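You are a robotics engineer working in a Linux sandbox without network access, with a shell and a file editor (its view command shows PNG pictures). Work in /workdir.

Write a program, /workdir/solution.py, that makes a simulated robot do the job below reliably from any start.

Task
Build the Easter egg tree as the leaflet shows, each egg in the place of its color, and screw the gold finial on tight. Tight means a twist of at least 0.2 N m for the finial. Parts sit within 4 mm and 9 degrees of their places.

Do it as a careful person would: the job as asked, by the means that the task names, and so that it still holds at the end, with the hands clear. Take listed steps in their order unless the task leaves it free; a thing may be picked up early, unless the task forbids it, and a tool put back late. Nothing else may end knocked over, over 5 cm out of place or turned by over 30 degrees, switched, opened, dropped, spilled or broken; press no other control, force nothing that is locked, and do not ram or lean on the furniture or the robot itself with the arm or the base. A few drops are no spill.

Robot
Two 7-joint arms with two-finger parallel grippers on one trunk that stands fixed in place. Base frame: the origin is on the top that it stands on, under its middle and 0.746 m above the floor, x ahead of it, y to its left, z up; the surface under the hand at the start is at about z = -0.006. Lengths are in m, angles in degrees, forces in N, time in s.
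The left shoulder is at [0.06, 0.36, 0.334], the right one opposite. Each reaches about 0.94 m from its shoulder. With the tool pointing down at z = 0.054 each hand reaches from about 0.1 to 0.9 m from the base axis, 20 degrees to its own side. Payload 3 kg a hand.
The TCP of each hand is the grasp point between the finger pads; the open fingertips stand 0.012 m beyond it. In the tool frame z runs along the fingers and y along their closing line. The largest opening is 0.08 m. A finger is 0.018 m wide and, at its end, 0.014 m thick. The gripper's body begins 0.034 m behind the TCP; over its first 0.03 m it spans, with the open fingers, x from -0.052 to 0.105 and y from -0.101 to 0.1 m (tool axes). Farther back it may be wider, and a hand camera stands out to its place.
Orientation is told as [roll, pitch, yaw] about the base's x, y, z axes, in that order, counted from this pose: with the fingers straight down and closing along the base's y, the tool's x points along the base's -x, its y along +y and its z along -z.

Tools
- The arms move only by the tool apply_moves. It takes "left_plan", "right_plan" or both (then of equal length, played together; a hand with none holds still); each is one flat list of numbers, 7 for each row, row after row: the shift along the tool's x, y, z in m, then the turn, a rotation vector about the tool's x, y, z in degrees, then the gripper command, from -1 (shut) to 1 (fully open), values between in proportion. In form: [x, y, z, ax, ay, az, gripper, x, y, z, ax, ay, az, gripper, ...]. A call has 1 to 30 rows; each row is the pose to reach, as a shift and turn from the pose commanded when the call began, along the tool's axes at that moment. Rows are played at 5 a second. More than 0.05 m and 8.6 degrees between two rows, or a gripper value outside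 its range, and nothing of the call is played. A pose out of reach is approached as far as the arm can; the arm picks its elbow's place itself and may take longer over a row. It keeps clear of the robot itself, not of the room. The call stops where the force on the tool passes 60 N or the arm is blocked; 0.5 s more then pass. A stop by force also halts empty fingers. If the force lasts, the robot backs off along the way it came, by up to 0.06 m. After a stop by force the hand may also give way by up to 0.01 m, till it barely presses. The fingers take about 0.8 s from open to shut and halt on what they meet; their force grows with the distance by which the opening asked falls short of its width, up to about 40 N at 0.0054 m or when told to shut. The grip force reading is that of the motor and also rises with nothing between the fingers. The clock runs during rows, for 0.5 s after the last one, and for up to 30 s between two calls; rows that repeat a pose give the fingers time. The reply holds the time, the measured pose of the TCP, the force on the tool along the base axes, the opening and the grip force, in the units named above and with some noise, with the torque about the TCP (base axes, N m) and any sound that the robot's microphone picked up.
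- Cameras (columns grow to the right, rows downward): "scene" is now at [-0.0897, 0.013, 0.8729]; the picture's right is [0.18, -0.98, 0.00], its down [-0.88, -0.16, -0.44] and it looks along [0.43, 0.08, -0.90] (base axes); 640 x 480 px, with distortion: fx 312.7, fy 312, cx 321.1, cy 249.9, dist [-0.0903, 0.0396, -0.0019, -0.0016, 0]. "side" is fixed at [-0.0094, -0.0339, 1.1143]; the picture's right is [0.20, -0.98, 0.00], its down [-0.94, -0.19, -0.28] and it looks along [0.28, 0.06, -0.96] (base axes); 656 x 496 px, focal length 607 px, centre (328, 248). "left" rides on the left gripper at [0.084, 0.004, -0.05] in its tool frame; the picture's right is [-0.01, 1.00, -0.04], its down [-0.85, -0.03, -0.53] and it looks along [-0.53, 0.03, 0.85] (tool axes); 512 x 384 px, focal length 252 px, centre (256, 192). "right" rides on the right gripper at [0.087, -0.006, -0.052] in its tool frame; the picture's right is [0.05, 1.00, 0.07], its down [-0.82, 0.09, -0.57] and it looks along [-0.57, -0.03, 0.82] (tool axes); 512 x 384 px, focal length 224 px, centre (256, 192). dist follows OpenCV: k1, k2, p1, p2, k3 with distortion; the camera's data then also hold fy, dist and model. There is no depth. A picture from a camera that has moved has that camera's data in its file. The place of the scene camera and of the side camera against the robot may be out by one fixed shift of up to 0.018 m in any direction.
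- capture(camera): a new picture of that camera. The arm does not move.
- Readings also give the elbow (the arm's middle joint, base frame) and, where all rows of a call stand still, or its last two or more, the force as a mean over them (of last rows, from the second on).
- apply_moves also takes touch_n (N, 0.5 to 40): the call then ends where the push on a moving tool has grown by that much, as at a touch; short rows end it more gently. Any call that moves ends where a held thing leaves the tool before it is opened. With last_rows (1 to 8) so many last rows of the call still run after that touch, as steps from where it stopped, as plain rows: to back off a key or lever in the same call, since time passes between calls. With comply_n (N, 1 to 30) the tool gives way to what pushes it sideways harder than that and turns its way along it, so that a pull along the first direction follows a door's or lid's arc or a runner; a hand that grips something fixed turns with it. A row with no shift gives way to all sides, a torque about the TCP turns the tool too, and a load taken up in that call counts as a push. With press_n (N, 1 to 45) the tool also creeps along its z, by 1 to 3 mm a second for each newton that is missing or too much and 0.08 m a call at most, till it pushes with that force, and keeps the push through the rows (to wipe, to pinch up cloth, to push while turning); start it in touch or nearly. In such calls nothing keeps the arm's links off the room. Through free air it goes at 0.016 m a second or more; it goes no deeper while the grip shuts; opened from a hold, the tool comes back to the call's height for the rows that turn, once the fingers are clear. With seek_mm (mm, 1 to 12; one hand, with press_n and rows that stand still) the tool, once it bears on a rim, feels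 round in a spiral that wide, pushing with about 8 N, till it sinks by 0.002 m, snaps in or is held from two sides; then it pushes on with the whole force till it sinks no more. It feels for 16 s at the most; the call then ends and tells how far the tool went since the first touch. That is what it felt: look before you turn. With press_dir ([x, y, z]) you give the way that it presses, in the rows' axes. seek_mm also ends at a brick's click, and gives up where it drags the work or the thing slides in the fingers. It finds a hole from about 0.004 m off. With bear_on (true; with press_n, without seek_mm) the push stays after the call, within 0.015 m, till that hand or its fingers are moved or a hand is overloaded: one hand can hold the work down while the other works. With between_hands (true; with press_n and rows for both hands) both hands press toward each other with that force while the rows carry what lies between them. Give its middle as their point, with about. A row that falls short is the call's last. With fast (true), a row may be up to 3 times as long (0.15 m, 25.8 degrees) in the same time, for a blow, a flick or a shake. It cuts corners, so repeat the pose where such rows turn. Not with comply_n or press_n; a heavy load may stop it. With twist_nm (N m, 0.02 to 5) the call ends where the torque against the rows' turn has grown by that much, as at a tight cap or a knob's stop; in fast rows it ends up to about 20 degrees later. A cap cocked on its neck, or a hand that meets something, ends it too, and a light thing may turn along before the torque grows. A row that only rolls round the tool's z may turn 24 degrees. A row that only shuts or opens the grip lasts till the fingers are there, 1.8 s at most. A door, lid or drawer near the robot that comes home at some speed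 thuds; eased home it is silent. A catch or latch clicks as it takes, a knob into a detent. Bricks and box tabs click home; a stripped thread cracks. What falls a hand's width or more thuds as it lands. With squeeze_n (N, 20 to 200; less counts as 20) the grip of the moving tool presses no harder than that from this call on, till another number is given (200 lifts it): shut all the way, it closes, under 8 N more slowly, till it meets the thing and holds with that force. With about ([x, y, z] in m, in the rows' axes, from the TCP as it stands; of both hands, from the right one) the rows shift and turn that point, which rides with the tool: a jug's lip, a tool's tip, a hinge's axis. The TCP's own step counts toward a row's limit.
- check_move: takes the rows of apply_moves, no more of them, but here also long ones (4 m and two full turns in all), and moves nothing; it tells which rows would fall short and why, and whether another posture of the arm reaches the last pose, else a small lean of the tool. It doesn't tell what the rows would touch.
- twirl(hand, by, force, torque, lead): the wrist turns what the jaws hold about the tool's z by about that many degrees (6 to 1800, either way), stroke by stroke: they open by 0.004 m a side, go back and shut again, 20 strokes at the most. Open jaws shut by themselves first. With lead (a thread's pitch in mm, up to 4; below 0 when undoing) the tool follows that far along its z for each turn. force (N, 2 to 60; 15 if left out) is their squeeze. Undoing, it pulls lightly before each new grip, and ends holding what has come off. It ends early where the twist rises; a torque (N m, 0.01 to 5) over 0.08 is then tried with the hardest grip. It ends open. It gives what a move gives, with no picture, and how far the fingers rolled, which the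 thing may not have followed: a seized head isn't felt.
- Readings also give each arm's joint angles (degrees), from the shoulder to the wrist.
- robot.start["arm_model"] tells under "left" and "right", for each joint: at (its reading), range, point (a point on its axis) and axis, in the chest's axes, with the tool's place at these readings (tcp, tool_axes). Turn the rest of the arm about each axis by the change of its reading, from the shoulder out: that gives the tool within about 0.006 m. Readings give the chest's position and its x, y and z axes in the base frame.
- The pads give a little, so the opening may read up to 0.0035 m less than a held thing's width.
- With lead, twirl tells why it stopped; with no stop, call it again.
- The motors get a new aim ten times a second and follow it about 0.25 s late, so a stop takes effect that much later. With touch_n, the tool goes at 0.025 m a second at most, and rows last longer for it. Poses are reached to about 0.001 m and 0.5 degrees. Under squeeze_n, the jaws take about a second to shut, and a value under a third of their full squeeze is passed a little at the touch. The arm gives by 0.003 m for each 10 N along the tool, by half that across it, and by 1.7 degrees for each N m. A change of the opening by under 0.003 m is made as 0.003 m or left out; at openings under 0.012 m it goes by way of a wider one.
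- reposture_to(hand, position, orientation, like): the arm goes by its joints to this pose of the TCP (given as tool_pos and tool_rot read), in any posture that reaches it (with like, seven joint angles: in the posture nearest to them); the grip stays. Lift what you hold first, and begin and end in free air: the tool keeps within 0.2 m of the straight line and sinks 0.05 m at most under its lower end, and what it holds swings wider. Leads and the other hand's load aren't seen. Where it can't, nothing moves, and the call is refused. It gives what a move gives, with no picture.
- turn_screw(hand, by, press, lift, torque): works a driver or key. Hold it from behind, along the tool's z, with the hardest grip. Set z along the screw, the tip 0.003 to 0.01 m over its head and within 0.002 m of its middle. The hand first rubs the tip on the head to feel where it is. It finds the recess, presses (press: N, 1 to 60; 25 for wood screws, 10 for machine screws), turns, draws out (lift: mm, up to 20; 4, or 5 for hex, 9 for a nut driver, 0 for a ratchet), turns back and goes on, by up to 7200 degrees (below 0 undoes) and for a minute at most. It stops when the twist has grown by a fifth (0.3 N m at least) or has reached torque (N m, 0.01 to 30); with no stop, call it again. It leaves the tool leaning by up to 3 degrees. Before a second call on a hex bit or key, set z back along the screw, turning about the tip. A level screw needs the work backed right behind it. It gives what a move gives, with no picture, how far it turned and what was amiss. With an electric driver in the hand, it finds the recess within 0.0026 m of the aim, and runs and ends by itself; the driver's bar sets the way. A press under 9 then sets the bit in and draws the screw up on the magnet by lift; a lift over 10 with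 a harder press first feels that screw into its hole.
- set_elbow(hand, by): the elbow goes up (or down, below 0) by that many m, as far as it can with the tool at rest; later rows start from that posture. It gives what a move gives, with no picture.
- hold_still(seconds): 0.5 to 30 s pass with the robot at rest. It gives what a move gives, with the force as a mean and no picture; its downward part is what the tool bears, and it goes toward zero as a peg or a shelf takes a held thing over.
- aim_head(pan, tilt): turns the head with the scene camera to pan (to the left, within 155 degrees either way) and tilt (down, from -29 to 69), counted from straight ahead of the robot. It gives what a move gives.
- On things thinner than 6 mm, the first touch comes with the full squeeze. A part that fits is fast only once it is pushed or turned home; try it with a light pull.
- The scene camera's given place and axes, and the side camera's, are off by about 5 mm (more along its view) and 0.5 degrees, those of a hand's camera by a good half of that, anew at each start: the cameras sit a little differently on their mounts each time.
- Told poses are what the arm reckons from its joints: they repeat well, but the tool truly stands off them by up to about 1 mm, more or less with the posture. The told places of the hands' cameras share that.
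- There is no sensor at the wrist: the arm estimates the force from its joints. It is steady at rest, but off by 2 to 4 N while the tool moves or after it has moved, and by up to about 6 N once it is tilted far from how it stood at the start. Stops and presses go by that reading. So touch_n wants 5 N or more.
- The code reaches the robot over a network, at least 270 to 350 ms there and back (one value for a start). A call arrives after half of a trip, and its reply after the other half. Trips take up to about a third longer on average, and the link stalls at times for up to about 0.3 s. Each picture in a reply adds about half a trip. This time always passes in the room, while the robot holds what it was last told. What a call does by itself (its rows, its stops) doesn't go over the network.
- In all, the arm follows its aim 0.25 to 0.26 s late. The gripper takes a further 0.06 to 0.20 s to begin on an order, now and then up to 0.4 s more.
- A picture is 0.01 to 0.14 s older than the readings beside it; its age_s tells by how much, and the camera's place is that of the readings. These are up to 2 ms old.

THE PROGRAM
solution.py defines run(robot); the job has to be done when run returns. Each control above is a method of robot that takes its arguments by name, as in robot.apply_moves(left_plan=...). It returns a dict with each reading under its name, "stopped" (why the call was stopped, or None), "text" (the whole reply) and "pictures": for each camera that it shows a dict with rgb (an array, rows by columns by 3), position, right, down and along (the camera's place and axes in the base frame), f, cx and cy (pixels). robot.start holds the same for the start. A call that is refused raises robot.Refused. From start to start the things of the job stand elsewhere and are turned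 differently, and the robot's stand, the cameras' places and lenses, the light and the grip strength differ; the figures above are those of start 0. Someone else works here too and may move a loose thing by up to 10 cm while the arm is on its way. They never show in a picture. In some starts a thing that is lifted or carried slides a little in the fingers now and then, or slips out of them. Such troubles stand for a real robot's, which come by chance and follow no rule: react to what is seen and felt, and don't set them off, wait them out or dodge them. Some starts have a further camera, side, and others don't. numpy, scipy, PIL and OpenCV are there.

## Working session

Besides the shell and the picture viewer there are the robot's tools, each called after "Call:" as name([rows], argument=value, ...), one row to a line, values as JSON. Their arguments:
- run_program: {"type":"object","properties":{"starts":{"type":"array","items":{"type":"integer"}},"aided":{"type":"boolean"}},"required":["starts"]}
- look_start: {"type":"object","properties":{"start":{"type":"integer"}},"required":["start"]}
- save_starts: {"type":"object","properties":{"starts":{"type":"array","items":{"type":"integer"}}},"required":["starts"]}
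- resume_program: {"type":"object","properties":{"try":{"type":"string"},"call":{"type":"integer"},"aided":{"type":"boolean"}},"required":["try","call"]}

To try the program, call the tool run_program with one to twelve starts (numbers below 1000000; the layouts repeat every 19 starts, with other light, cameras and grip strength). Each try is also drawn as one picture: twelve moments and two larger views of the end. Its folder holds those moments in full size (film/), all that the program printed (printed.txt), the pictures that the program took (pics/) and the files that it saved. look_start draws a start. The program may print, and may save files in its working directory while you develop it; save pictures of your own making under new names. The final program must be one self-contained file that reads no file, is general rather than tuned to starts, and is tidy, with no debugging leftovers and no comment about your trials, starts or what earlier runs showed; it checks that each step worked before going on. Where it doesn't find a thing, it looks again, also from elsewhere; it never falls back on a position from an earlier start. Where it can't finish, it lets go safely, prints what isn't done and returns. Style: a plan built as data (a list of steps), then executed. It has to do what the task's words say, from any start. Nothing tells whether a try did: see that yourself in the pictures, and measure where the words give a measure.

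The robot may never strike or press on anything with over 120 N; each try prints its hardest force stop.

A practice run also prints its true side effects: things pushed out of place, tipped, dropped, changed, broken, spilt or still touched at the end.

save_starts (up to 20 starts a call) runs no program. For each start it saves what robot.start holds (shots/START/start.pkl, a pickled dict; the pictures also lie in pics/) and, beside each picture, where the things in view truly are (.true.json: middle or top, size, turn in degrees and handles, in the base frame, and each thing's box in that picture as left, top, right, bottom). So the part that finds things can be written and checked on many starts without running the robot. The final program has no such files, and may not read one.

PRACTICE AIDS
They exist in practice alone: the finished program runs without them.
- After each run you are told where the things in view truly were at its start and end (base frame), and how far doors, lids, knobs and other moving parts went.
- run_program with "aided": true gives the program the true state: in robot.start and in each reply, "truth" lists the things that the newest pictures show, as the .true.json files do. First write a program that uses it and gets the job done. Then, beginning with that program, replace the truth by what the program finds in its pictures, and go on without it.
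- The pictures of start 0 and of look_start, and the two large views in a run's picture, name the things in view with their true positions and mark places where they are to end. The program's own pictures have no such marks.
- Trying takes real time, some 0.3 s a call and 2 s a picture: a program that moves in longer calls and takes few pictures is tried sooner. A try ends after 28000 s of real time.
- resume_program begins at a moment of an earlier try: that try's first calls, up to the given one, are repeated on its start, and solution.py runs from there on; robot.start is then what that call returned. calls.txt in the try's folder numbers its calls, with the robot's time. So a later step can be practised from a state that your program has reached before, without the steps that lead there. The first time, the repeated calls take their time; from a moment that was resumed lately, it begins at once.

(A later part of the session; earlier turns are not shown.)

```bash
cd /workdir && cat src/p8_job.py; cat dev/debug.py; cat dev/ed.py
```

```text
# ---------------------------------------------------------------- building the tree

@dataclass(eq=False)
class Step:
    """One entry of the plan: the action, the parts that would do, and their seat on the stand or on an earlier step's part."""
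    text: str
    action: object
    parts: list = field(default_factory=list)
    seat: Pose = None
    on: "Step" = None
    vital: bool = False  # whether the later steps depend on it
    thing: Thing = None
    tried: int = 0
    done: bool = False


class Builder:
    TRIES = 12
    SQUARE = 2 * MM  # how far the pegs of a straight branch may be from their places

    def __init__(self, robot):
        self.robot = robot
        self.arms = [Arm(robot, side) for side in SIDES]
        self.arms[0].other, self.arms[1].other = self.arms[::-1]
        self.eyes = Eyes(robot, self.arms)
        self.bench = self.finder = self.planner = self.handler = None
        self.plan = []
        self.turned_whole = False  # whether the tree was last handled by its finial, which turns the stand too

    def prepare(self):
        """Surveys the bench, reads the leaflet and draws up the plan."""
        pictures = self.eyes.survey()
        self.bench, self.finder = self.eyes.bench, self.eyes.finder
        self.plan = make_plan(self.bench.kit, self.eyes.read_leaflet(pictures))
        self.bench.things = list(dict.fromkeys(thing for step in self.plan for thing in step.parts))
        self.finder.find_lost(pictures)
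        self.eyes.search()
        self.planner = Planner(self.bench, self.arms)
        self.handler = Handler(self.eyes, self.planner)

    def carry_out(self):
        for k, step in enumerate(self.plan):
            if all(earlier.done for earlier in self.plan[:k] if earlier.vital):
                self.attempt(step)

    def attempt(self, step):
        """Carries out a step. After a trouble it looks anew at how things stand, and tries again."""
        for step.tried in range(self.TRIES):
            try:
                self.handler.get_clear()
                pictures = self.measure_tree() if step.tried else []
                if not (step.thing and step.thing.state == "lost" and self.sits(step, pictures)):
                    self.eyes.search()
                    step.action(self, step)
                step.done = True
            except Exception as trouble:
                print(f"To {step.text}: {trouble}.")
                self.handler.blame()
            if step.done:
                break
        return step.done

    def ensure(self, step):
        """Carries out an earlier step again if its part is no longer in its place."""
        step.done = self.confirm(step, self.measure_tree())
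        if not (step.done or self.attempt(step)):
            raise Trouble(f"the {step.thing.name} is not in its place")

    def finish(self):
        """Lets go, brings the hands clear and tells what is not done."""
        chores = [self.handler.get_clear, self.handler.give_up] if self.handler else []
        for chore in chores + [arm.park for arm in self.arms]:
            try:
                chore()
            except Exception as trouble:
                print(f"To come clear: {trouble}.")
        undone = [step.text for step in self.plan if not step.done] if self.plan else ["build the tree"]
        print("Not done: " + "; ".join(undone) if undone else "The tree is built and its finial is tight.")

    # -- where things belong, and whether they are there

    def place(self, step):
        """Where a step's part belongs, as the tree stands now."""
        place = self.bench.stand.pose @ step.seat
        if step.on and step.on.thing.kind == "branch":
            branch = step.on.thing
            pegs = branch.pose([branch.shape.peg, branch.shape.peg * (-1, 1, 1)])
            place.p = min(pegs, key=lambda peg: length(peg - place.p)) + step.parts[0].shape.foot * EZ
        return place

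    def askew(self, step):
        """By how many degrees a step's branch is turned from its place."""
        return wrap(heading(step.thing.pose.x) - heading(self.place(step).x), 180)

    def straight(self, step):
        return abs(np.radians(self.askew(step))) * step.thing.shape.peg[0] < self.SQUARE

    def sight_post(self, pictures):
        """Corrects the tree's place by the stand, or by the top bead once the post is hidden."""
        stand = self.bench.stand
        beads = self.bench.built("bead")[::-1]
        for mark in [beads[0], stand] if len(beads) == len(Kit.PEG_RADII) else [stand, *beads]:
            found = self.finder.fit(mark, pictures, leeway((2, 2, 0.6), 0))
            if found.support > Finder.SURE:
                return self.bench.move_tree(found.pose.p - mark.pose.p)
        raise Trouble("the tree is not where it was")

    def sight_part(self, part, pictures, degrees=1.5):
        found = self.finder.fit(part, pictures, leeway((1.2, 1.2, 0.8), (0.4, 0.4, degrees)))
        if found.support > Finder.SURE:
            part.pose = found.pose
        return found.support > Finder.SURE

    def measure_tree(self):
        """Looks at the tree from several sides, and measures where it stands and how it is turned. Gives the pictures.

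        The round stand is taken to have turned with the branches only if it has slid, or if the finial was turned.
        """
        stand, before, arm = self.bench.stand, self.bench.stand.pose, min(self.arms, key=lambda arm: arm.parked)
        pictures = self.eyes.round_tree(arm, 0.11, 0.27, 50, (90, 40, -20))
        for ring in range(7):
            found = max((self.finder.fit(stand, pictures, leeway((6, 6, 0.5), 0), stand.pose.shifted(shift))
                         for shift in circle(6 * ring + 1) * ring * 0.018), key=Fit.evidence)
            if found.support > Finder.SURE + 0.1:
                self.bench.move_tree(found.pose.p - stand.pose.p)
                break
        if branches := self.bench.built("branch"):
            lowest = branches[0]
            found = max((self.finder.fit(lowest, pictures, leeway(1, (0.3, 0.3, 3)), lowest.pose @ Pose(turn(EZ, yaw)))
                         for yaw in range(-48, 49, 8)), key=Fit.evidence)
            yaw = wrap(heading(found.pose.x) - heading(lowest.pose.x))
            if found.support > Finder.SURE:
                self.bench.move_tree(yaw=yaw)
        if length(stand.pose.p - before.p) < 3 * MM and not self.turned_whole:
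            stand.pose.R = before.R
        for branch in branches:
            self.sight_part(branch, pictures, 4)
        return pictures

    def sits(self, step, pictures):
        """Whether the pictures show a step's part in its place; None if they do not show enough of that place."""
        thing, place = step.thing, self.place(step)
        degrees, yaws = ((1.5, 1.5, 3), range(-30, 31, 5)) if thing.kind == "branch" else ((2, 2, 0), [0])
        found = max((self.finder.fit(thing, pictures, leeway((1.5, 1.5, 2), degrees), place @ Pose(turn(EZ, yaw)))
                     for yaw in yaws), key=Fit.evidence)
        if found.count < 25:
            return None
        if thing.kind == "finial":  # it may be anywhere along its thread
            place.p[2] += np.clip(found.pose.p[2] - place.p[2], -3 * MM, 3 * MM)
        if found.support < Finder.SURE or length(found.pose.p - place.p) > 3.5 * MM or angle_between(found.pose.z, place.z) > 8:
            return False
        yaw = wrap(heading(found.pose.x) - heading(place.x))
        thing.pose, thing.state = place @ Pose(turn(EZ, yaw)), "built"
        return True

    def confirm(self, step, pictures=()):
        """Whether a step's part is in its place, by these pictures or else by more. If not, the part is lost."""
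        if not (self.sits(step, pictures) or self.sits(step, self.measure_tree())):
            step.thing.state = "lost"
        return step.thing.state == "built"

    # -- the actions

    def clear_ground(self, _):
        """Moves away what the growing tree would cover or put out of reach, and stands the finial up while there is room."""
        stand = self.bench.stand.pose
        tree = np.vstack([placed(stand @ step.seat, step.parts[0].shape.balls) for step in self.plan if step.seat])
        shade = Obstacles(balls=[tree * (1, 1, 0, 1)])
        for thing in self.bench.things:
            if thing.kind != "branch" and thing.state == "loose":
                now, later = ((Planner(self.bench, self.arms, balls).to_take(thing) or (99,))[0] for balls in (NO_BALLS, tree))
                lying = thing.kind == "finial" and not thing.upright and now < Planner.HARD
                if lying or later > max(3, now + 1) or shade.gap(thing.pose.p[None] * (1, 1, 0))[0] < 0.04:
                    self.handler.set_aside(thing)

    def mount(self, step, goal, sight, slack):
        self.handler.fetch(step.parts, goal)
        step.thing = self.handler.thing
        return self.handler.lower(goal, sight, slack, tries=7)

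    def leave(self, step, way):
        self.handler.let_go(way, "lost")
        step.thing.pose, step.thing.state = self.place(step), "built"
        if not self.confirm(step, [self.eyes.capture(way.arm)]):
            raise Trouble(f"the {step.thing.name} is not seen in its place")

    def over_post(self, step, height):
        """A Goal on the post at this height, and a sight for it."""
        def sight(pictures):
            self.sight_post(pictures)
            return self.bench.stand.pose @ seat

        seat = Pose(step.seat.R, height * EZ)
        rise = self.bench.kit.stand.top + step.parts[0].shape.foot + 5 * MM - height
        return Goal(self.bench.stand.pose @ seat, rise, on_tree=True), sight

    def thread_branch(self, step):
        self.leave(step, self.mount(step, *self.over_post(step, step.seat.p[2]), slack=4 * MM))

    def straighten(self, step):
        """Turns a branch back that has swung on the post."""
        branch, yaw = step.on.thing, -self.askew(step.on)
        if not self.straight(step.on):
            self.turned_whole = False
            with self.part_held([branch], self.arms, yaw=yaw) as way:
                way.arm.feel(way.arm.aim.turned_about(branch.pose.p, turn(EZ, yaw)), touch=8)
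                branch.pose = branch.pose @ Pose(turn(EZ, yaw))
            self.ensure(step.on)
            if not self.straight(step.on):
                raise Trouble(f"the {branch.name} is still askew")

    def look_over(self, _):
        self.measure_tree()

    def thread_bead(self, step):
        """The bead is led down the post as far as the hand's palm allows, and slides the rest."""
        height = max(step.seat.p[2], self.bench.kit.stand.top - 28 * MM)
        self.leave(step, self.mount(step, *self.over_post(step, height), slack=5 * MM))

    def set_egg(self, step):
        def sight(pictures):
            if not self.sight_part(step.on.thing, pictures):
                self.sight_post(pictures)
            return self.place(step)

        goal = Goal(self.place(step), Kit.PEG * self.bench.kit.mm + 4 * MM, on_tree=True)
        self.leave(step, self.mount(step, goal, sight, slack=3 * MM))

    def over_stud(self, step):
        return self.over_post(step, step.seat.p[2] + Kit.THREAD / 2 * self.bench.kit.mm)

    def start_finial(self, step):
        """Gives the finial its first turns. One that binds, or does not sink, is taken off again to be started anew."""
        way = self.mount(step, *self.over_stud(step), slack=3 * MM)
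        screwing, self.turned_whole = Screwing(way.arm, step.thing.pose.p), True
        try:
            binds = screwing.run_down(Screwing.FEWEST, stroke=40)
            self.handler.look_past_load()
            amiss = binds or step.thing.pose.p[2] > screwing.centre[2] - MM
            if amiss:
                screwing.undo()
        except Exception:
            self.handler.let_go(way, "lost")
            raise
        if amiss:
            raise Trouble("the finial does not run down its thread")
        self.leave(step, way)

    def tighten_finial(self, step):
        """One hand runs the finial down, and only then the other one takes hold: a loose branch would be turned by that."""
        if step.tried:
            self.ensure(step.on)
        finial, arm = step.on.thing, min(self.arms, key=lambda arm: arm.parked)
        with self.part_held([finial], [arm.other] if step.tried else self.arms, goal=self.over_stud(step.on)[0]) as way:
            screwing, self.turned_whole = Screwing(way.arm, finial.pose.p), True
            if screwing.run_down(Screwing.MOST, stroke=Screwing.PULL):
                with self.tree_held(way.arm.other):
                    step.done = screwing.tighten()
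        if not step.done:
            raise Trouble("the finial does not come tight")

    @contextmanager
    def tree_held(self, arm):
        """Holds the tree by the end of a low branch, so that it does not turn with the finial."""
        turner = arm.other
        turner.staying, turner.load = True, np.vstack([ball_ring(0.085, z, 0.032, 18) for z in (-0.062, -0.12)])
        try:
            with self.part_held(self.bench.built("branch")[:2], [arm]):
                yield
        finally:
            turner.staying, turner.load = False, NO_BALLS

    @contextmanager
    def part_held(self, parts, arms, **purpose):
        """Grips whichever of these parts on the tree is easiest to get at for the purpose (see to_take). Gives the Way."""
        def sighted_path():
            self.sight_part(part, [self.eyes.capture(arm)], 2 if part.kind == "branch" else 0)
            return [part.pose @ before.inv @ pose for pose in way.path]

        ways = [(*found, part) for part in parts if (found := self.planner.to_take(part, arms=arms, **purpose))]
        if not ways:
            raise Trouble(f"no free hand can reach the {parts[0].name}")
        _, way, part = min(ways, key=lambda entry: entry[0])
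        arm, before, self.handler.way = way.arm, part.pose, way
        arm.open_to(way.opening)
        arm.travel(way.posture)
        start, near, grip = sighted_path()
        try:
            if arm.feel(near, touch=8) or arm.feel(grip, touch=8):
                raise Trouble(f"the hand met something on its way to the {part.name}")
            start, near, grip = sighted_path()
            arm.trim(grip)
            arm.shut(30)
            if abs(arm.width - way.width) > 5 * MM:
                raise Trouble(f"the fingers did not close on the {part.name}")
            yield way
        finally:
            arm.open_to(way.opening)
            rolled = turn(EZ, heading(arm.aim.y) - heading(grip.y))
            arm.move(*(pose.turned_about(part.pose.p, rolled) for pose in (near, start)), step=0.014)

    def inspect(self, _):
        """A last look at every part; an egg that is not in its place is set again."""
        pictures = self.measure_tree()
        for step in self.plan:
            if step.action is Builder.straighten:
                step.done = abs(self.askew(step.on)) < 9
            elif step.done and step.thing and self.sits(step, pictures) is False and not self.confirm(step):
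                step.done = False
                if step.action is Builder.set_egg:
                    self.attempt(step)


def make_plan(kit, layout):
    """The steps in the leaflet's order. The layout gives each branch's heading on the sheet and its eggs' colours."""
    def seat(height, yaw=0.0, out=0.0):
        return Pose(turn(EZ, yaw), (height * EZ + out * level(yaw)) * kit.mm)

    def look():
        return Step("look how the branches stand", Builder.look_over)

    beads = [Thing("bead", kit.bead, WOOD) for _ in layout]
    eggs = [Thing(colour_name(colour) + " egg", kit.egg, colour) for _, colours in layout for colour in colours]
    frame, squaring, trimming = [], [], []
    for tier, (size, shape, (drawn, colours)) in enumerate(zip(("longest", "long", "short", "shortest"), kit.branches, layout)):
        yaw, top = drawn - 90 + tier * Screwing.DRAG, Kit.COLLAR + tier * Kit.PITCH + Kit.BAR
        branch = Step(f"thread on the {size} branch", Builder.thread_branch, [Thing(size + " branch", shape, WHITE)],
                      seat(top - Kit.BAR / 2, yaw), vital=True)
        bead = Step(f"thread a bead on the {size} branch", Builder.thread_bead, beads,
                    seat(top + kit.bead.foot / kit.mm), vital=True)
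        frame += [branch, Step(f"straighten the {size} branch", Builder.straighten, on=branch), bead]
        squaring.append(Step(f"keep the {size} branch straight", Builder.straighten, on=branch))
        for end, colour in zip((0, 180), colours):
            trimming.append(Step(f"set the {colour_name(colour)} egg on the {size} branch", Builder.set_egg,
                                 [egg for egg in eggs if hue_gap(egg.colour, colour) < 20],
                                 seat(top + kit.egg.foot / kit.mm, yaw + end, Kit.PEG_RADII[tier]), on=branch))
    finial = Step("start the finial on its thread", Builder.start_finial, [Thing("finial", kit.finial, GOLD)],
                  seat(Kit.COLLAR + len(layout) * Kit.PITCH + Kit.THREAD / 2 + kit.finial.foot / kit.mm), vital=True)
    return [Step("clear the ground round the stand", Builder.clear_ground), *frame, look(), finial, look(), *squaring,
            Step("screw the finial tight", Builder.tighten_finial, on=finial, vital=True), look(), *trimming,
            Step("look the tree over", Builder.inspect)]


def run(robot):
    builder = Builder(robot)
    try:
        builder.prepare()
        builder.carry_out()
    except Exception as trouble:
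        print(f"Cannot go on: {trouble}.")
    builder.finish()

# ---- development wrapper
import builtins,traceback
_run=run; _print=builtins.print; SPY=[None]; BUILD=[None]
import sys
def print(*a):
    _print(*a); log('PRINT',*a)
    if sys.exc_info()[0] not in (None,Trouble): log('BUG',traceback.format_exc()); _print('BUG',traceback.format_exc())
def _f(v,k=1000,n=1): return np.round(np.asarray(v)*k,n).tolist()
def true_of(t):
    if t.pose is None or not SPY[0].truth: return ''
    c=t.pose((0,0,(t.shape.top-t.shape.foot)/2)); U=[u for u in SPY[0].truth if t.kind in u['name'] and (t.kind in('bead','stand') or u['name'].split()[0]==t.name.split()[0])]
    if not U: return ''
    u=min(U,key=lambda u:length(c-u['centre'])); return 'ERR %s tilt %.0f/%s'%(_f(c-u['centre']),angle_between(t.pose.z,EZ),u['tilt'])+(' yaw %.1f/%s'%(heading(t.pose.x),u['yaw']) if t.kind=='branch' else '')
def hook(cls,name,after,before=None):
    old=getattr(cls,name)
    def new(s,*a,**k):
        t0=time.time(); b=before and before(s,*a,**k); r=old(s,*a,**k); after(s,a,k,r,time.time()-t0,b); return r
    setattr(cls,name,new)
def state(B):
    tag=SPY[0].n
    keep=[(o,o.robot) for o in [B,B.eyes,*B.arms]]
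    for o,_ in keep: o.robot=None
    import types
    class P(pickle.Pickler):
        def persistent_id(s,o):
            if isinstance(o,(type,types.FunctionType)) and getattr(o,'__module__',None)==Builder.__module__: return o.__qualname__
    try: P(open('state_%d.pkl'%tag,'wb')).dump(B)
    except Exception as e: log('no state',e)
    for o,r in keep: o.robot=r
def load_state(path):
    class U(pickle.Unpickler):
        def persistent_load(s,n): return None if "<" in n else eval(n,globals())
    return U(open(path,'rb')).load()
def _step(s,step):
    BUILD[0]=s; SPY[0].tag=step.text; log('==== STEP',step.text,'call',SPY[0].n); state(s)
hook(Builder,'attempt',lambda s,a,k,r,t,b:log('==== done' if r else '==== FAILED',a[0].text,'%.0fs'%t,true_of(a[0].thing) if a[0].thing else ''),_step)
hook(Builder,'prepare',lambda s,a,k,r,t,b:[log('scale',s.bench.kit.scale,'stand',_f(s.bench.stand.pose.p),heading(s.bench.mat.x),'%.0fs'%t)]+[log('  ',x.name,x.state,x.pose and _f(x.pose.p),true_of(x)) for x in s.bench.things])
hook(Finder,'fit',lambda s,a,k,r,t,b:(len(a)<4 or r.support>0.3) and len(a[1]) and log('    fit',a[0].name,'sup %.2f n %d'%(r.support,r.count),'d',_f(r.pose.p-b.p),'%.1f'%r.pose.angle_to(b)),lambda s,*a,**k:a[3] if len(a)>3 else a[0].pose)
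hook(Finder,'in_hand',lambda s,a,k,r,t,b:log('    in hand',r,'sup %.2f/%.2f'%(LAST[0].support,max(f.support for f in LAST[1:])),'d',_f((a[0].pose.p-b.p)@a[2].R),_f(rotvec(a[0].pose.R@b.R.T)@a[2].R,57.3),true_of(a[0]),'%.1fs'%t),lambda s,*a:LAST.clear() or a[0].pose)
hook(Finder,'find_lost',lambda s,a,k,r,t,b:log('  find_lost',r,'%.1fs'%t,[(x.name,x.state,x.pose and _f(x.pose.p),true_of(x)) for x in b][:3]),lambda s,*a:s.bench.having('lost'))
hook(Planner,'to_take',lambda s,a,k,r,t,b:log('  to_take',a[0].name,'ghost' if len(a)>2 else '',r and (round(float(r[0]),2),r[1].arm.side,_f(r[1].path[-1].p),'tilt %.0f'%np.degrees(np.arcsin(r[1].path[-1].x[2]))),'%.1fs'%t))
hook(Handler,'approach',lambda s,a,k,r,t,b:log('  seat',_f(r[1].p),'goal',_f(a[0].pose.p)))
hook(Builder,'sits',lambda s,a,k,r,t,b:log('  sits',a[0].thing.name,r))
PULLS=[]
hook(Screwing,'pull',lambda s,a,k,r,t,b:PULLS.append('%.0f:%.2f'%(s.turned,r)))
def _down(s,a,k,r,t,b): _print('down',r,*PULLS); PULLS.clear()
hook(Screwing,'run_down',_down)
def _tight(s,a,k,r,t,b):
    _print('tight',*[p.split(':')[1] for p in PULLS],'at %.0f'%s.turned); PULLS.clear(); R=SPY[0]; T=s.arm
    if not R.truth: return
    head=R.last['head pan, tilt']; R.aim_head(pan=150,tilt=-20); R.capture(camera='scene'); T.roll(s.centre,-T.roll_room(-1))
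    for k in range(5):
        R.capture(camera=T.side); U={u['name'].split()[0]:u for u in R.truth}
        if 'tree' in U: break
        T.roll(s.centre,min(60,T.roll_room(1)))
    _print('TRUE',*['%s %.1f'%(n,wrap(U[n]['yaw']-heading(BUILD[0].bench.mat.x),90)) for n in('tree','longest','long','short','shortest') if n in U]); R.aim_head(pan=head[0],tilt=head[1])
hook(Screwing,'tighten',_tight)
P0=[]
def _meas(s,a,k,r,t,b):
    m=heading(s.bench.mat.x); P0.append(s.bench.stand.pose.p)
    _print('meas',SPY[0].tag[:18],'st %.1f |'%wrap(heading(s.bench.stand.pose.x)-m,90),*['%.1f'%wrap(heading(t.pose.x)-m,90) for t in s.bench.built('branch')],_f((P0[-1]-P0[0])[:2]))
hook(Builder,'measure_tree',_meas)
LAST=[None]; _fit=fit
def fit(*a,**k):
    LAST.append(_fit(*a,**k)); del LAST[:-60]; return LAST[-1]
def patch_state(B):
    for a in B.arms: B.turned_whole=getattr(B,'turned_whole',False); a.trail=getattr(a,'trail',[]); a.failures=getattr(a,"failures",[]); a.bite=getattr(a,"bite",a.width); a.hand=Hand(a.told_mount,a.side); a.linkage.owners=np.concatenate([np.full(len(balls), link) for link, balls in a.linkage.bulk])
Builder.TRIES=9
ASKEW=False
if ASKEW:
    _op=Builder.over_post
    def _over(s,step,height):
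        import dataclasses,random
        if step.action is Builder.thread_branch:
            a=random.choice((-1,1))*random.uniform(4,8); log('ASKEW',a); step=dataclasses.replace(step,seat=step.seat@Pose(turn(EZ,a)))
        return _op(s,step,height)
    Builder.over_post=_over
SHORT=True
if SHORT:
    _mp=make_plan
    def make_plan(*a):
        plan=_mp(*a)
        for st in plan:
            if st.action in(Builder.set_egg,Builder.inspect): st.action=skip
        return plan
def skip(*a): pass
RESUME=None
def run(robot):
    robot=SPY[0]=Spy(robot); t0=time.time()
    try:
        if RESUME:
            B=load_state(RESUME); robot.n=int(RESUME.split('_')[-1][:-4])
            for o in [B,B.eyes,*B.arms]: o.robot=robot
            patch_state(B)
            B.plan,full=[s for s in B.plan],B.plan
            for step in full:
                if not step.done and not B.attempt(step) and step.vital: break
            B.finish()
        else: _run(robot)
        B=BUILD[0]
        if B and robot.truth:
            robot.capture(camera='scene')
            for s in B.plan:
                if s.thing: log('FINAL',s.text,s.thing.state,true_of(s.thing))
    except Exception: log(traceback.format_exc()); raise
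    finally:
        pickle.dump(dict(start=robot.start,shots=robot.shots),open('shots.pkl','wb')); import resource; print('wall %.0f robot %.0f calls %d rss %d'%(time.time()-t0,robot.wall,robot.n,resource.getrusage(0).ru_maxrss/1000))
import glob
def sub(old,new,count=1):
    hits=[f for f in sorted(glob.glob('/workdir/src/p*.py'))+['/workdir/dev/debug.py','/workdir/dev/spy.py'] if old in open(f).read()]
    assert len(hits)==1,(hits,old)
    t=open(hits[0]).read(); assert t.count(old)==count,(t.count(old),old)
    open(hits[0],'w').write(t.replace(old,new))
```

```bash
cd /workdir && cat src/p1_arm.py
```

```text
# ---------------------------------------------------------------- obstacles

def chain(a, b, radius, spacing=None):
    """Balls (x, y, z, radius) strung from a to b."""
    a, b = np.asarray(a, float), np.asarray(b, float)
    count = int(np.ceil(length(b - a) / (spacing or radius))) + 1
    return np.c_[np.linspace(a, b, count), np.full(count, radius)]


def placed(pose, balls):
    return np.c_[pose(balls[:, :3]), balls[:, 3]]


def swollen(balls, by):
    return balls + (0, 0, 0, by)


class Box:
    SIGNS = np.array(list(itertools.product((-1, 1), repeat=3)))

    def __init__(self, low, high, pose=None):
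        pose = (pose or Pose()) @ Pose(p=np.add(low, high) / 2)
        half = np.abs(np.subtract(high, low)) / 2
        self.corners = pose(self.SIGNS * half)
        self.slabs = np.column_stack([pose.R.T, pose.p @ pose.R, half])


def box_gap(boxes, points):
    """Distance of each point from the nearest of the boxes."""
    slabs = np.vstack([np.zeros((0, 5))] + [box.slabs for box in boxes])
    flat = points.reshape(-1, 3)
    over = (np.abs(slabs[:, :3] @ flat.T - slabs[:, 3:4]) - slabs[:, 4:]).reshape(len(boxes), 3, len(flat))
    gaps = np.sqrt((np.maximum(over, 0) ** 2).sum(1)) + np.minimum(over.max(1), 0)
    return gaps.min(0, initial=1).reshape(points.shape[:-1])


NO_BALLS = np.zeros((0, 4))


class Obstacles:
    def __init__(self, boxes=(), balls=()):
        self.boxes = list(boxes)
        self.balls = np.vstack([NO_BALLS, *balls])

    def __add__(self, other):
        return Obstacles(self.boxes + other.boxes, [self.balls, other.balls])

    def near(self, points, reach):
        flat = points.reshape(-1, 3)
        span = reach + self.balls[:, 3:]
        return self.balls[((self.balls[:, :3] > flat.min(0) - span) & (self.balls[:, :3] < flat.max(0) + span)).all(1)]

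    def gap(self, points, reach=0.15):
        """Distance of each point from the nearest obstacle."""
        gap, balls = box_gap(self.boxes, points), self.near(points, reach)
        if len(balls):
            apart = cdist(balls[:, :3], points.reshape(-1, 3))
            apart -= balls[:, 3:]
            gap = np.minimum(gap, apart.min(0).reshape(gap.shape))
        return gap


# ---------------------------------------------------------------- the robot's shape

def about(axis, angles):
    """Rotations about the y (1) or z (2) axis, one for each angle."""
    i, j = (2, 0) if axis == 1 else (0, 1)
    R = np.zeros((len(angles), 3, 3))
    R[:, axis, axis] = 1
    R[:, i, i] = R[:, j, j] = np.cos(angles)
    R[:, j, i] = np.sin(angles)
    R[:, i, j] = -R[:, j, i]
    return R


class Linkage:
    """One arm's kinematics and bulk. The left arm is the right one's mirror image."""

    CAPSULES = (  # link, one end, other end, radius; in the axes of the link
        (0, (0, -0.075, 0), (0, 0.075, 0), 0.058),
        (1, (0, 0, 0.05), (0, 0, 0.27), 0.062),
        (2, (0, -0.056, 0), (0, 0.056, 0), 0.058),
        (2, (-0.05, -0.03, 0.04), (-0.0825, 0, 0.17), 0.06),
        (3, (0, 0.04, -0.2), (0, 0.085, -0.12), 0.042),
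        (3, (0, 0.088, -0.09), (0, 0.085, -0.04), 0.046),
        (3, (0, 0, 0), (0, 0.08, 0), 0.053),
        (4, (-0.088, 0, -0.038), (-0.088, 0, 0.07), 0.048),
    )
    SHOULDER_BALLS, WRIST_BALLS = 6, 7

    def __init__(self, start, side):
        model = start["arm_model"][side]
        points = np.array(model["point"])
        self.mirror = np.diag([1.0, 1.0 if side == "right" else -1.0, 1.0])
        self.low, self.high = np.radians(model["range"]).T
        self.shoulder = points[0] + start["chest position"]
        self.upper = length(points[2] - points[1])
        self.crank = length(points[3] - points[2])
        self.fore = np.sqrt(length(points[4] - points[3]) ** 2 - self.crank ** 2)
        reach = np.array(model["tcp"]) - points[4]
        along = abs(reach @ unit(model["axis"][6]))
        self.wrist_to_tool = np.array([-np.sqrt(reach @ reach - along ** 2), 0, along])
        self.bulk = [(link, chain(a, b, radius, 0.045)) for link, a, b, radius in self.CAPSULES]
        self.radii = np.concatenate([balls[:, 3] for _, balls in self.bulk])
        self.owners = np.concatenate([np.full(len(balls), link) for link, balls in self.bulk])
        foot = self.shoulder * [1, 1, 0]
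        self.column = np.vstack([chain(foot, self.shoulder, 0.062, 0.03), chain(foot, foot + 0.06 * EZ, 0.076, 0.03),
                                 chain(foot + [-0.04, 0, 0.03], foot + [-0.08, 0, 0.03], 0.095)])

    def links(self, q):
        """Axes and origins of the links and the tool, for the right arm and from its shoulder."""
        q = np.atleast_2d(q)
        zero = np.zeros((len(q), 3))
        first = about(2, q[:, 0])
        upper = first @ about(1, q[:, 1]) @ about(2, q[:, 2])
        elbow = upper @ [self.crank, 0, self.upper]
        lower = upper @ about(1, q[:, 3])
        wrist = elbow + lower @ [-self.crank, 0, self.fore]
        fore = lower @ about(2, q[:, 4])
        last = fore @ about(1, q[:, 5])
        return [(first, zero), (upper, zero), (lower, elbow), (fore, wrist), (last, wrist),
                (last @ about(2, q[:, 6]), wrist + last @ self.wrist_to_tool)]

    def tools(self, q):
        R, p = self.links(q)[-1]
        return self.mirror @ R @ self.mirror, p @ self.mirror + self.shoulder

    def tool(self, q):
        R, p = self.tools(q)
        return Pose(R[0], p[0])

    def centres(self, q):
        links = self.links(q)
        found = [links[k][1][:, None] + balls[:, :3] @ links[k][0].transpose(0, 2, 1) for k, balls in self.bulk]
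        return np.concatenate(found, 1) @ self.mirror + self.shoulder

    def fold_gap(self, centres):
        """Room between the shoulder and the forearm."""
        shoulder, forearm = self.owners == 0, self.owners >= 3
        apart = length(centres[:, shoulder, None] - centres[:, None, forearm])
        return (apart - self.radii[shoulder, None] - self.radii[forearm]).min((1, 2))

    def slack(self, q):
        """Degrees left to the nearest joint limit."""
        return np.degrees(np.minimum(q - self.low, self.high - q).min(-1))

    def solutions(self, pose):
        """All postures that reach a pose, sampled along the last joint."""
        q7 = np.tile(np.arange(self.low[6], self.high[6], np.radians(0.75)), 2)
        last = self.mirror @ pose.R @ self.mirror @ about(2, -q7)
        wrist = (pose.p - self.shoulder) @ self.mirror - last @ self.wrist_to_tool
        a, b = np.hypot(self.upper, self.crank), np.hypot(self.fore, self.crank)
        with np.errstate(invalid="ignore", divide="ignore"):
            q4 = np.arccos(((wrist ** 2).sum(1) - a * a - b * b) / (2 * a * b))
            q4 += np.arctan2(self.crank, self.upper) + np.arctan2(self.crank, self.fore)
            u = -(about(1, -q4) @ [self.crank, 0, self.upper] + [-self.crank, 0, self.fore])
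            v = -np.einsum("nji,nj->ni", last, wrist)
            spread = np.arccos(u[:, 2] / np.hypot(v[:, 0], v[:, 2])) * np.repeat([1, -1], len(q7) // 2)
        q6 = wrap(np.arctan2(-v[:, 0], v[:, 2]) + spread, 2 * np.pi)
        q5 = np.arctan2(0, u[:, 0]) - np.arctan2(v[:, 1], v[:, 0] * np.cos(q6) + v[:, 2] * np.sin(q6))
        upper = last @ about(1, -q6) @ about(2, -q5) @ about(1, -q4)
        found = []
        for sign in (1, -1):
            q1 = np.arctan2(sign * upper[:, 1, 2], sign * upper[:, 0, 2])
            q2 = sign * np.arccos(np.clip(upper[:, 2, 2], -1, 1))
            q3 = np.arctan2(sign * upper[:, 2, 1], -sign * upper[:, 2, 0])
            found.append(np.stack([q1, q2, q3, q4, wrap(q5, 2 * np.pi), q6, q7], 1))
        q = np.vstack(found)
        q = q[np.isfinite(q).all(1)]
        return q[self.slack(q) > 1.5]

    def follow(self, q, pose):
        """The postures that least joint motion leads to from each q, and whether they get there."""
        R, p = self.mirror @ pose.R @ self.mirror, (pose.p - self.shoulder) @ self.mirror
        for _ in range(4):
            first, upper, lower, fore, last, tool = self.links(q)
            error = np.c_[p - tool[1], 0.5 * np.cross(tool[0], R[None], axis=1).sum(2)]
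            axes = np.stack([first[0][..., 2], first[0][..., 1], upper[0][..., 2], lower[0][..., 1],
                             fore[0][..., 2], fore[0][..., 1], last[0][..., 2]], 1)
            pivots = np.stack([first[1]] * 3 + [lower[1], fore[1], fore[1], tool[1]], 1)
            JT = np.concatenate([np.cross(axes, tool[1][:, None] - pivots), axes], 2)
            q = q + (JT @ np.linalg.solve(JT.transpose(0, 2, 1) @ JT + 1e-5 * np.eye(6), error[..., None]))[..., 0]
        return q, np.abs(error).max(1) < 1e-3


class Hand:
    """The gripper with its camera, as boxes in the tool's axes."""

    def __init__(self, camera, side):
        root, cube = np.array([0.022, 0, -0.088]), camera([0, 0, -0.014])
        grip_side = 1 if side == "right" else -1
        self.body = [
            Box((-0.022, -0.103, -0.1), (0.022, 0.103, -0.034)),
            Box((-0.053, -0.019, -0.082), (-0.02, 0.019, -0.044)),
            Box((-0.033, -0.085, -0.115), (0.033, 0.085, -0.072)),
            Box((-0.026, 0, -0.15), (0.026, 0.1 * grip_side, -0.1)),
            Box((-0.016, -0.016, -0.03), (0.016, 0.016, 0.001), camera),
            Box((-0.007, -0.007, 0), (0.007, 0.007, length(cube - root)), Pose(swing(EZ, cube - root), root)),
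        ]
        self.balls = np.vstack([chain((0, -0.08, -0.065), (0, 0.08, -0.065), 0.045), chain((-0.035, 0, -0.062), cube, 0.028),
                                chain((0, -0.04, -0.01), (0, 0.04, -0.01), 0.03)])

    @staticmethod
    @functools.cache
    def fingers(opening):
        shapes = ((0.009, 0, 0.0145, -0.007, 0.012), (0.009, 0.003, 0.02, -0.017, -0.007),
                  (0.0105, 0.009, 0.028, -0.034, -0.017))
        return [Box((-wide, sign * (opening / 2 + inner), back), (wide, sign * (opening / 2 + outer), front))
                for wide, inner, outer, back, front in shapes for sign in (-1, 1)]

    @staticmethod
    def gap(boxes, R, p, obstacles, reach):
        """Clearance of these boxes at each of the tool's poses."""
        corners = np.vstack([box.corners for box in boxes])
        gap = box_gap(obstacles.boxes, p[:, None] + corners @ R.transpose(0, 2, 1)).min(1)
        balls = obstacles.near(p, reach)
        offsets = balls[:, :3] - p[:, None]
        pose, ball = np.nonzero(length(offsets) - balls[:, 3] < reach)
        if len(pose):
            local = np.einsum("nj,nji->ni", offsets[pose, ball], R[pose])
            np.minimum.at(gap, pose, box_gap(boxes, local) - balls[ball, 3])
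        return gap

    def body_gap(self, R, p, obstacles):
        return self.gap(self.body, R, p, obstacles, 0.21)

    def finger_gap(self, R, p, obstacles, opening):
        return self.gap(self.fingers(opening), R, p, obstacles, 0.12)


def stacked(poses):
    return np.array([pose.R for pose in poses]), np.array([pose.p for pose in poses])


def densify(poses, step=0.02, degrees=8.0):
    dense = [poses[0]]
    for a, b in zip(poses, poses[1:]):
        count = max(1, int(np.ceil(max(length(b.p - a.p) / step, a.angle_to(b) / degrees))))
        dense += [a.toward(b, k / count) for k in range(1, count + 1)]
    return dense


# ---------------------------------------------------------------- one arm in motion

FULL_OPENING = 0.08
TRUNK = np.vstack([chain((0, 0, -0.01), (0, 0, 0.03), 0.054, 0.01), chain((-0.01, 0, 0.05), (-0.01, 0, 0.3), 0.05, 0.02),
                   chain((-0.02, 0, 0.3), (-0.12, 0, 0.9), 0.06, 0.04)])


class Arm:
    """Plans one arm's ways clear of the room, and plays them."""

    def __init__(self, robot, side):
        self.robot, self.side, self.sign = robot, side, 1 if side == "left" else -1
        self.linkage = Linkage(robot.start, side)
        self.told_mount = told_tool(robot.start, side).inv @ told_camera(robot.start["pictures"][side])
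        self.mount = self.told_mount
        self.hand = Hand(self.mount, side)
        self.other = None
        self.surroundings = Obstacles
        self.load = NO_BALLS
        self.rest = np.radians([-8 if side == "left" else 6, -30, 0, 148, 0, 62, 0])
        self.parked = self.staying = False
        self.trail, self.failures = [], []
        self.read(robot.start)
        self.aim = self.tool
        self.grip = self.bite = self.width

    # -- readings

    def read(self, reply):
        self.reply = reply
        self.tool = told_tool(reply, self.side)
        self.q = np.radians(reply[self.side + "_joint angles"])
        self.width = reply[self.side + "_grip_width"]

    def ask(self, control, **arguments):
        """Calls a control and takes in its readings. After a stop, both tools aim at where they are."""
        reply = getattr(self.robot, control)(**arguments)
        for arm in self, self.other:
            arm.read(reply)
            if reply["stopped"]:
                arm.aim = arm.tool

    def bulk(self):
        """Balls round the arm where it is to be while the other one works."""
        q = self.q if self.staying else self.rest
        return np.vstack([np.c_[self.linkage.centres(q)[0], self.linkage.radii], self.linkage.column,
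                          placed(self.linkage.tool(q), np.vstack([self.hand.balls, self.load]))])

    # -- planning

    def robot_obstacles(self):
        return Obstacles(balls=[TRUNK, swollen(self.other.bulk(), 0.02)])

    def arm_gap(self, q, obstacles):
        centres, radii = self.linkage.centres(q), self.linkage.radii
        first, last = Linkage.SHOULDER_BALLS, -Linkage.WRIST_BALLS
        gap = ((obstacles + self.robot_obstacles()).gap(centres[:, first:]) - radii[first:]).min(1)
        own = Obstacles(balls=[swollen(self.linkage.column, 0.02)]).gap(centres[:, last:]) - radii[last:]
        return np.minimum.reduce([gap, own.min(1), self.linkage.fold_gap(centres)])

    def hand_gaps(self, R, p, obstacles, opening, load=NO_BALLS):
        """Clearances of the hand's body, its fingers and its load at each pose, less what the robot keeps from itself."""
        robot = np.vstack([self.other.bulk(), self.linkage.column])
        wide, close = (obstacles + Obstacles(balls=[swollen(TRUNK, margin - 0.014), swollen(robot, margin)])
                       for margin in (0.028, 0.014))
        carried = np.ones(len(p))
        if len(load):
            carried = (close.gap(p[:, None] + load[:, :3] @ R.transpose(0, 2, 1), 0.06) - load[:, 3]).min(1)
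        return np.c_[self.hand.body_gap(R, p, wide), self.hand.finger_gap(R, p, close, opening), carried]

    def misgivings(self, R, p):
        """The cost of poses like those at which this arm has already met trouble."""
        count = np.zeros(len(p))
        for pose in self.failures:
            count += (length(p - pose.p) < 0.012) & ((R * pose.R).sum((1, 2)) > 1 + 2 * np.cos(np.radians(22)))
        return np.where(count > 1, np.inf, 2.5 * count)

    def awkwardness(self, q):
        degrees = np.degrees(q)
        cramped = np.maximum(0, 1 - self.linkage.slack(q) / 12) + np.maximum(0, degrees[:, 5] - 125) / 8
        twisted = (degrees[:, 2] / 90) ** 2 + (degrees[:, 4] / 140) ** 2 + ((degrees[:, 0] - 25) / 150) ** 2
        return 2 * cramped + twisted + 0.1 * np.abs(q - self.q).max(1)

    def postures(self, pose, count=8):
        """A varied handful of the least awkward postures for a pose."""
        q = self.linkage.solutions(pose)
        q = q[np.argsort(self.awkwardness(q))]
        chosen = []
        while len(q) and len(chosen) < count:
            chosen.append(q[0])
            q = q[np.abs(q - q[0]).max(1) > np.radians(20)]
        return np.array(chosen).reshape(-1, 7)

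    def posture_for(self, poses, obstacles):
        """(cost, posture at the first pose) from which the arm can go through all poses, or None."""
        first = self.postures(poses[0])
        if not len(first):
            return None
        q, fine, trail = first, np.ones(len(first), bool), [first]
        for pose in densify(poses, 0.05, 15)[1:]:
            q, arrived = self.linkage.follow(q, pose)
            fine &= arrived & (self.linkage.slack(q) > 1.5)
            trail.append(q)
        if not fine.any():
            return None
        trail = np.array(trail)[:, fine]
        gap = self.arm_gap(trail.reshape(-1, 7), obstacles).reshape(len(trail), -1).min(0)
        cost = self.awkwardness(trail.reshape(-1, 7)).reshape(len(trail), -1).max(0) + np.maximum(0, 0.05 - gap) * 40
        lurch = np.degrees(np.abs(np.diff(trail, axis=0)).max((0, 2), initial=0))
        cost += np.maximum(0, lurch / 18 - 1)
        cost[(gap < 0.012) | (lurch > 50)] = np.inf
        best = np.argmin(cost)
        return (cost[best], trail[0, best]) if np.isfinite(cost[best]) else None

    def gaps(self, q, obstacles):
        """Clearances of the arm, the hand's body, the fingers and the load, in each posture."""
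        hand = self.hand_gaps(*self.linkage.tools(q), obstacles, self.width, self.load)
        return np.c_[self.arm_gap(q, obstacles), hand]

    # -- moving

    def travel(self, goal):
        """Goes to a posture through free air; the other arm makes room first."""
        if not self.other.staying:
            self.other.park()
        self.parked = False
        for q in Route(self, goal, self.surroundings()).find():
            self.trail = self.trail[-8:] + [q]
            self.sweep_to(q)

    def park(self):
        if not self.parked:
            stayed, self.other.staying = self.other.staying, True
            try:
                self.travel(self.rest)
            finally:
                self.other.staying = stayed
            self.parked = True

    def sweep_to(self, goal, depth=0):
        """One straight move of the joints, halved where the robot would refuse it or correct the tool's way or lean."""
        axes, places = self.linkage.tools(np.linspace(self.q, goal, 15))
        strays = length(places - np.linspace(places[0], places[-1], 15)).max() > 0.13
        dips = places[:, 2].min() < places[[0, -1], 2].min() - 0.03
        sways = length(axes[:, 2] - unit(np.linspace(axes[0, 2], axes[-1, 2], 15))).max() > (0.05 if len(self.load) else 0.12)
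        if depth >= 3 or not (strays or dips or sways):
            pose = self.linkage.tool(goal)
            angles = Rotation.from_matrix(pose.R @ DOWN).as_euler("xyz", degrees=True)
            try:
                self.ask("reposture_to", hand=self.side, position=pose.p.tolist(), orientation=angles.tolist(),
                         like=np.degrees(goal).tolist())
                return self.arrive(pose)
            except self.robot.Refused:
                if depth >= 3:
                    return self.move(*map(Pose, axes[2::2], places[2::2]))
        for part in ((self.q + goal) / 2, goal):
            self.sweep_to(part, depth + 1)

    def arrive(self, pose):
        self.check_load()
        if self.reply["stopped"] or length(self.tool.p - pose.p) > 4 * MM or self.tool.angle_to(pose) > 2:
            self.aim = self.tool
            raise Trouble(f"the {self.side} arm did not arrive: {self.reply['stopped'] or 'it fell short'}")
        self.aim = pose

    def play(self, poses, **options):
        """Plays one row for each pose; tells whether the call was stopped or fell short."""
        command = float(np.clip(2 * self.grip / FULL_OPENING - 1, -1, 1))
        for k in range(0, len(poses), 30):
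            steps = [self.aim.inv @ pose for pose in poses[k:k + 30]]
            rows = np.array([[*step.p, *np.degrees(rotvec(step.R)), command] for step in steps]).round(7)
            rows[:, 5] = np.unwrap(rows[:, 5], period=360)
            try:
                self.ask("apply_moves", **{self.side + "_plan": rows.ravel().tolist()}, **options)
            except self.robot.Refused as refusal:
                raise Trouble(f"the {self.side} arm would not move: {refusal}") from None
            halted = self.reply["stopped"] or rows[:, :6].any() and "out of reach" in self.reply["text"]
            self.aim = self.tool if halted else poses[k:k + 30][-1]
            self.check_load()
            if halted:
                return True
        return False

    def check_load(self):
        if len(self.load) and "left the tool" in self.reply["text"]:
            self.width = self.robot.hold_still(seconds=1)[self.side + "_grip_width"]
        if len(self.load) and self.width < self.bite / 3:
            self.load, self.aim = NO_BALLS, self.tool
            raise Trouble(f"the part has left the {self.side} hand")

    def move(self, *poses, step=0.03):
        """Straight moves of the tool through free air."""
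        self.play(densify([self.aim, *poses], step)[1:])
        self.arrive(poses[-1])

    def trim(self, pose):
        """Makes up for what the tool is still short of a pose, unless something is in its way."""
        for _ in range(2):
            if length(pose.p - self.tool.p) > 0.35 * MM or self.tool.angle_to(pose) > 0.6:
                self.play([self.aim @ self.tool.inv @ pose])
            if length(self.reply[self.side + "_contact_force"]) > 9:
                self.play([self.tool])
                return

    def feel(self, goal, touch=6.0, step=0.005):
        """A slow straight move that ends at a touch; tells whether it did. A touch counts when it repeats."""
        for attempt in range(5):
            before = self.tool.p
            if not self.play(densify([self.aim, goal], step, 3)[1:], touch_n=touch):
                return False
            if attempt and length(self.tool.p - before) < 1.2 * MM:
                break
        return True

    def open_to(self, width):
        self.grip = width
        self.play([self.aim])

    def shut(self, squeeze):
        self.grip = 0.0
        self.play([self.aim], squeeze_n=squeeze)
        self.bite = self.width

    def roll_room(self, sense):
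        """By how many degrees the wrist can still roll clockwise (1) or back (-1)."""
        limit = self.linkage.high[6] if sense != self.sign else self.linkage.low[6]
        return max(np.degrees(abs(limit - self.q[6])) - 35, 1)

    def roll(self, centre, degrees, advance=0.0):
        """Rolls the tool about its own direction through a centre; gives the degrees that it has rolled."""
        start, before = self.aim, self.q[6]
        shares = np.linspace(0, 1, int(np.ceil(abs(degrees) / 20)) + 1)[1:]
        poses = [start.turned_about(centre, turn(start.z, share * degrees)).shifted(share * advance * start.z)
                 for share in shares]
        return -self.sign * np.degrees(self.q[6] - before) if self.play(poses) else degrees

    def twist(self):
        """The torque against a clockwise roll."""
        return -self.tool.z @ self.reply[self.side + "_wrist_torque"]


def fixed_parts(arms):
    return np.vstack([TRUNK] + [arm.linkage.column for arm in arms])


class Route:
    """Finds postures to pass through, by straight moves of the joints, from an arm's present posture to a goal."""

    WANTED = np.array([0.03, 0.022, 0.022, 0.018])  # clearances of the arm, the hand's body, the fingers and the load
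    CHECKS = np.array([28, 28, 24, 24, 10, 12, 7])  # for each radian of each joint

    def __init__(self, arm, goal, obstacles):
        self.arm, self.linkage, self.obstacles, self.ends = arm, arm.linkage, obstacles, np.array([arm.q, goal])
        self.at_ends, self.caution = arm.gaps(self.ends, obstacles) - 2 * MM, 1.0

    def find(self):
        for self.caution in 1.0, 0.4, 0.15:
            postures = [self.ends[1]] if self.passable(*self.ends) else self.by_stopovers() or self.by_groping()
            if postures:
                return postures
        raise Trouble(f"no clear way for the {self.arm.side} arm")

    def clear(self, q):
        """Which postures have room enough; less will do near ends that are tight themselves."""
        away = np.abs(q[:, None] - self.ends).max(2)
        needed = np.minimum(self.caution * self.WANTED, (self.at_ends + self.caution * 0.03 * away[..., None]).min(1))
        return (self.arm.gaps(q, self.obstacles) >= needed).all(1)

    def line(self, a, b):
        return np.linspace(a, b, int(np.abs(b - a) @ self.CHECKS) + 3)

    def passable(self, a, b):
        q = self.line(a, b)
        return self.clear(q[2::5]).all() and self.clear(q).all()

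    def stopovers(self):
        """Postures that the arm has come by, and others above and between the ends."""
        found = list(self.arm.trail)
        for q in np.linspace(*self.ends, 5):
            pose = self.linkage.tool(q)
            for shift in ((0, 0, 0.05), (0, 0, 0.12), (-0.07, 0, 0.05), (0.06, 0, 0.1), (-0.09, 0, -0.04),
                          (0, 0, 0.29 - pose.p[2]), -0.08 * pose.z):
                options = self.linkage.solutions(pose.shifted(shift))
                if len(options):
                    found.append(options[np.argmin(length(options - q))])
            found += [np.r_[np.radians([swung, -25, 0, 143, 0, 62]), q[6]] for swung in (10, 40)]
        return np.array(found)

    def by_stopovers(self):
        extra = self.stopovers()
        nodes = np.vstack([self.ends, extra[self.clear(extra)]])
        places, proven = self.linkage.tools(nodes)[1], set()
        cost = np.abs(nodes[:, None] - nodes).max(2) + 3 * length(places[:, None] - places) + 0.3
        for _ in range(150):
            _, before = dijkstra(cost, indices=0, return_predecessors=True)
            if before[1] < 0:
                break
            path = [1]
            while path[0]:
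                path.insert(0, int(before[path[0]]))
            for edge in zip(path, path[1:]):
                if edge not in proven and not self.passable(nodes[edge[0]], nodes[edge[1]]):
                    cost[edge] = cost[edge[::-1]] = 0
                    break
                proven.add(edge)
            else:
                return list(nodes[path[1:]])
        return None

    def by_groping(self):
        """Grows trails of clear moves from both ends till two of them meet."""
        low = np.maximum(self.ends.min(0) - 0.8, self.linkage.low + 0.05)
        high = np.minimum(self.ends.max(0) + 0.8, self.linkage.high - 0.05)
        trails = [[[end]] for end in self.ends]
        for k, target in enumerate(np.random.default_rng(0).uniform(low, high, (2500, 7))):
            if self.grow(trails[k % 2], target, 14) and self.grow(trails[1 - k % 2], trails[k % 2][-1][-1], None):
                out, back = trails[0][-1], trails[1][-1]
                if np.allclose(out[-1], back[-1]):
                    return self.shortened(out + back[-2::-1])
        return None

    def grow(self, trails, target, steps):
        """Extends the nearest trail toward a target; tells whether it got anywhere."""
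        trail = trails[np.argmin(np.abs([trail[-1] for trail in trails] - target) @ self.CHECKS)]
        q = self.line(trail[-1], target)[1:steps]
        free = np.cumprod(self.clear(q)).sum()
        if free:
            trails.append(trail + [q[free - 1]])
        return free > 0

    def shortened(self, trail):
        postures = []
        while len(trail) > 1:
            trail = trail[next(k for k in range(len(trail) - 1, 0, -1) if k == 1 or self.passable(trail[0], trail[k])):]
            postures.append(trail[0])
        return postures
```

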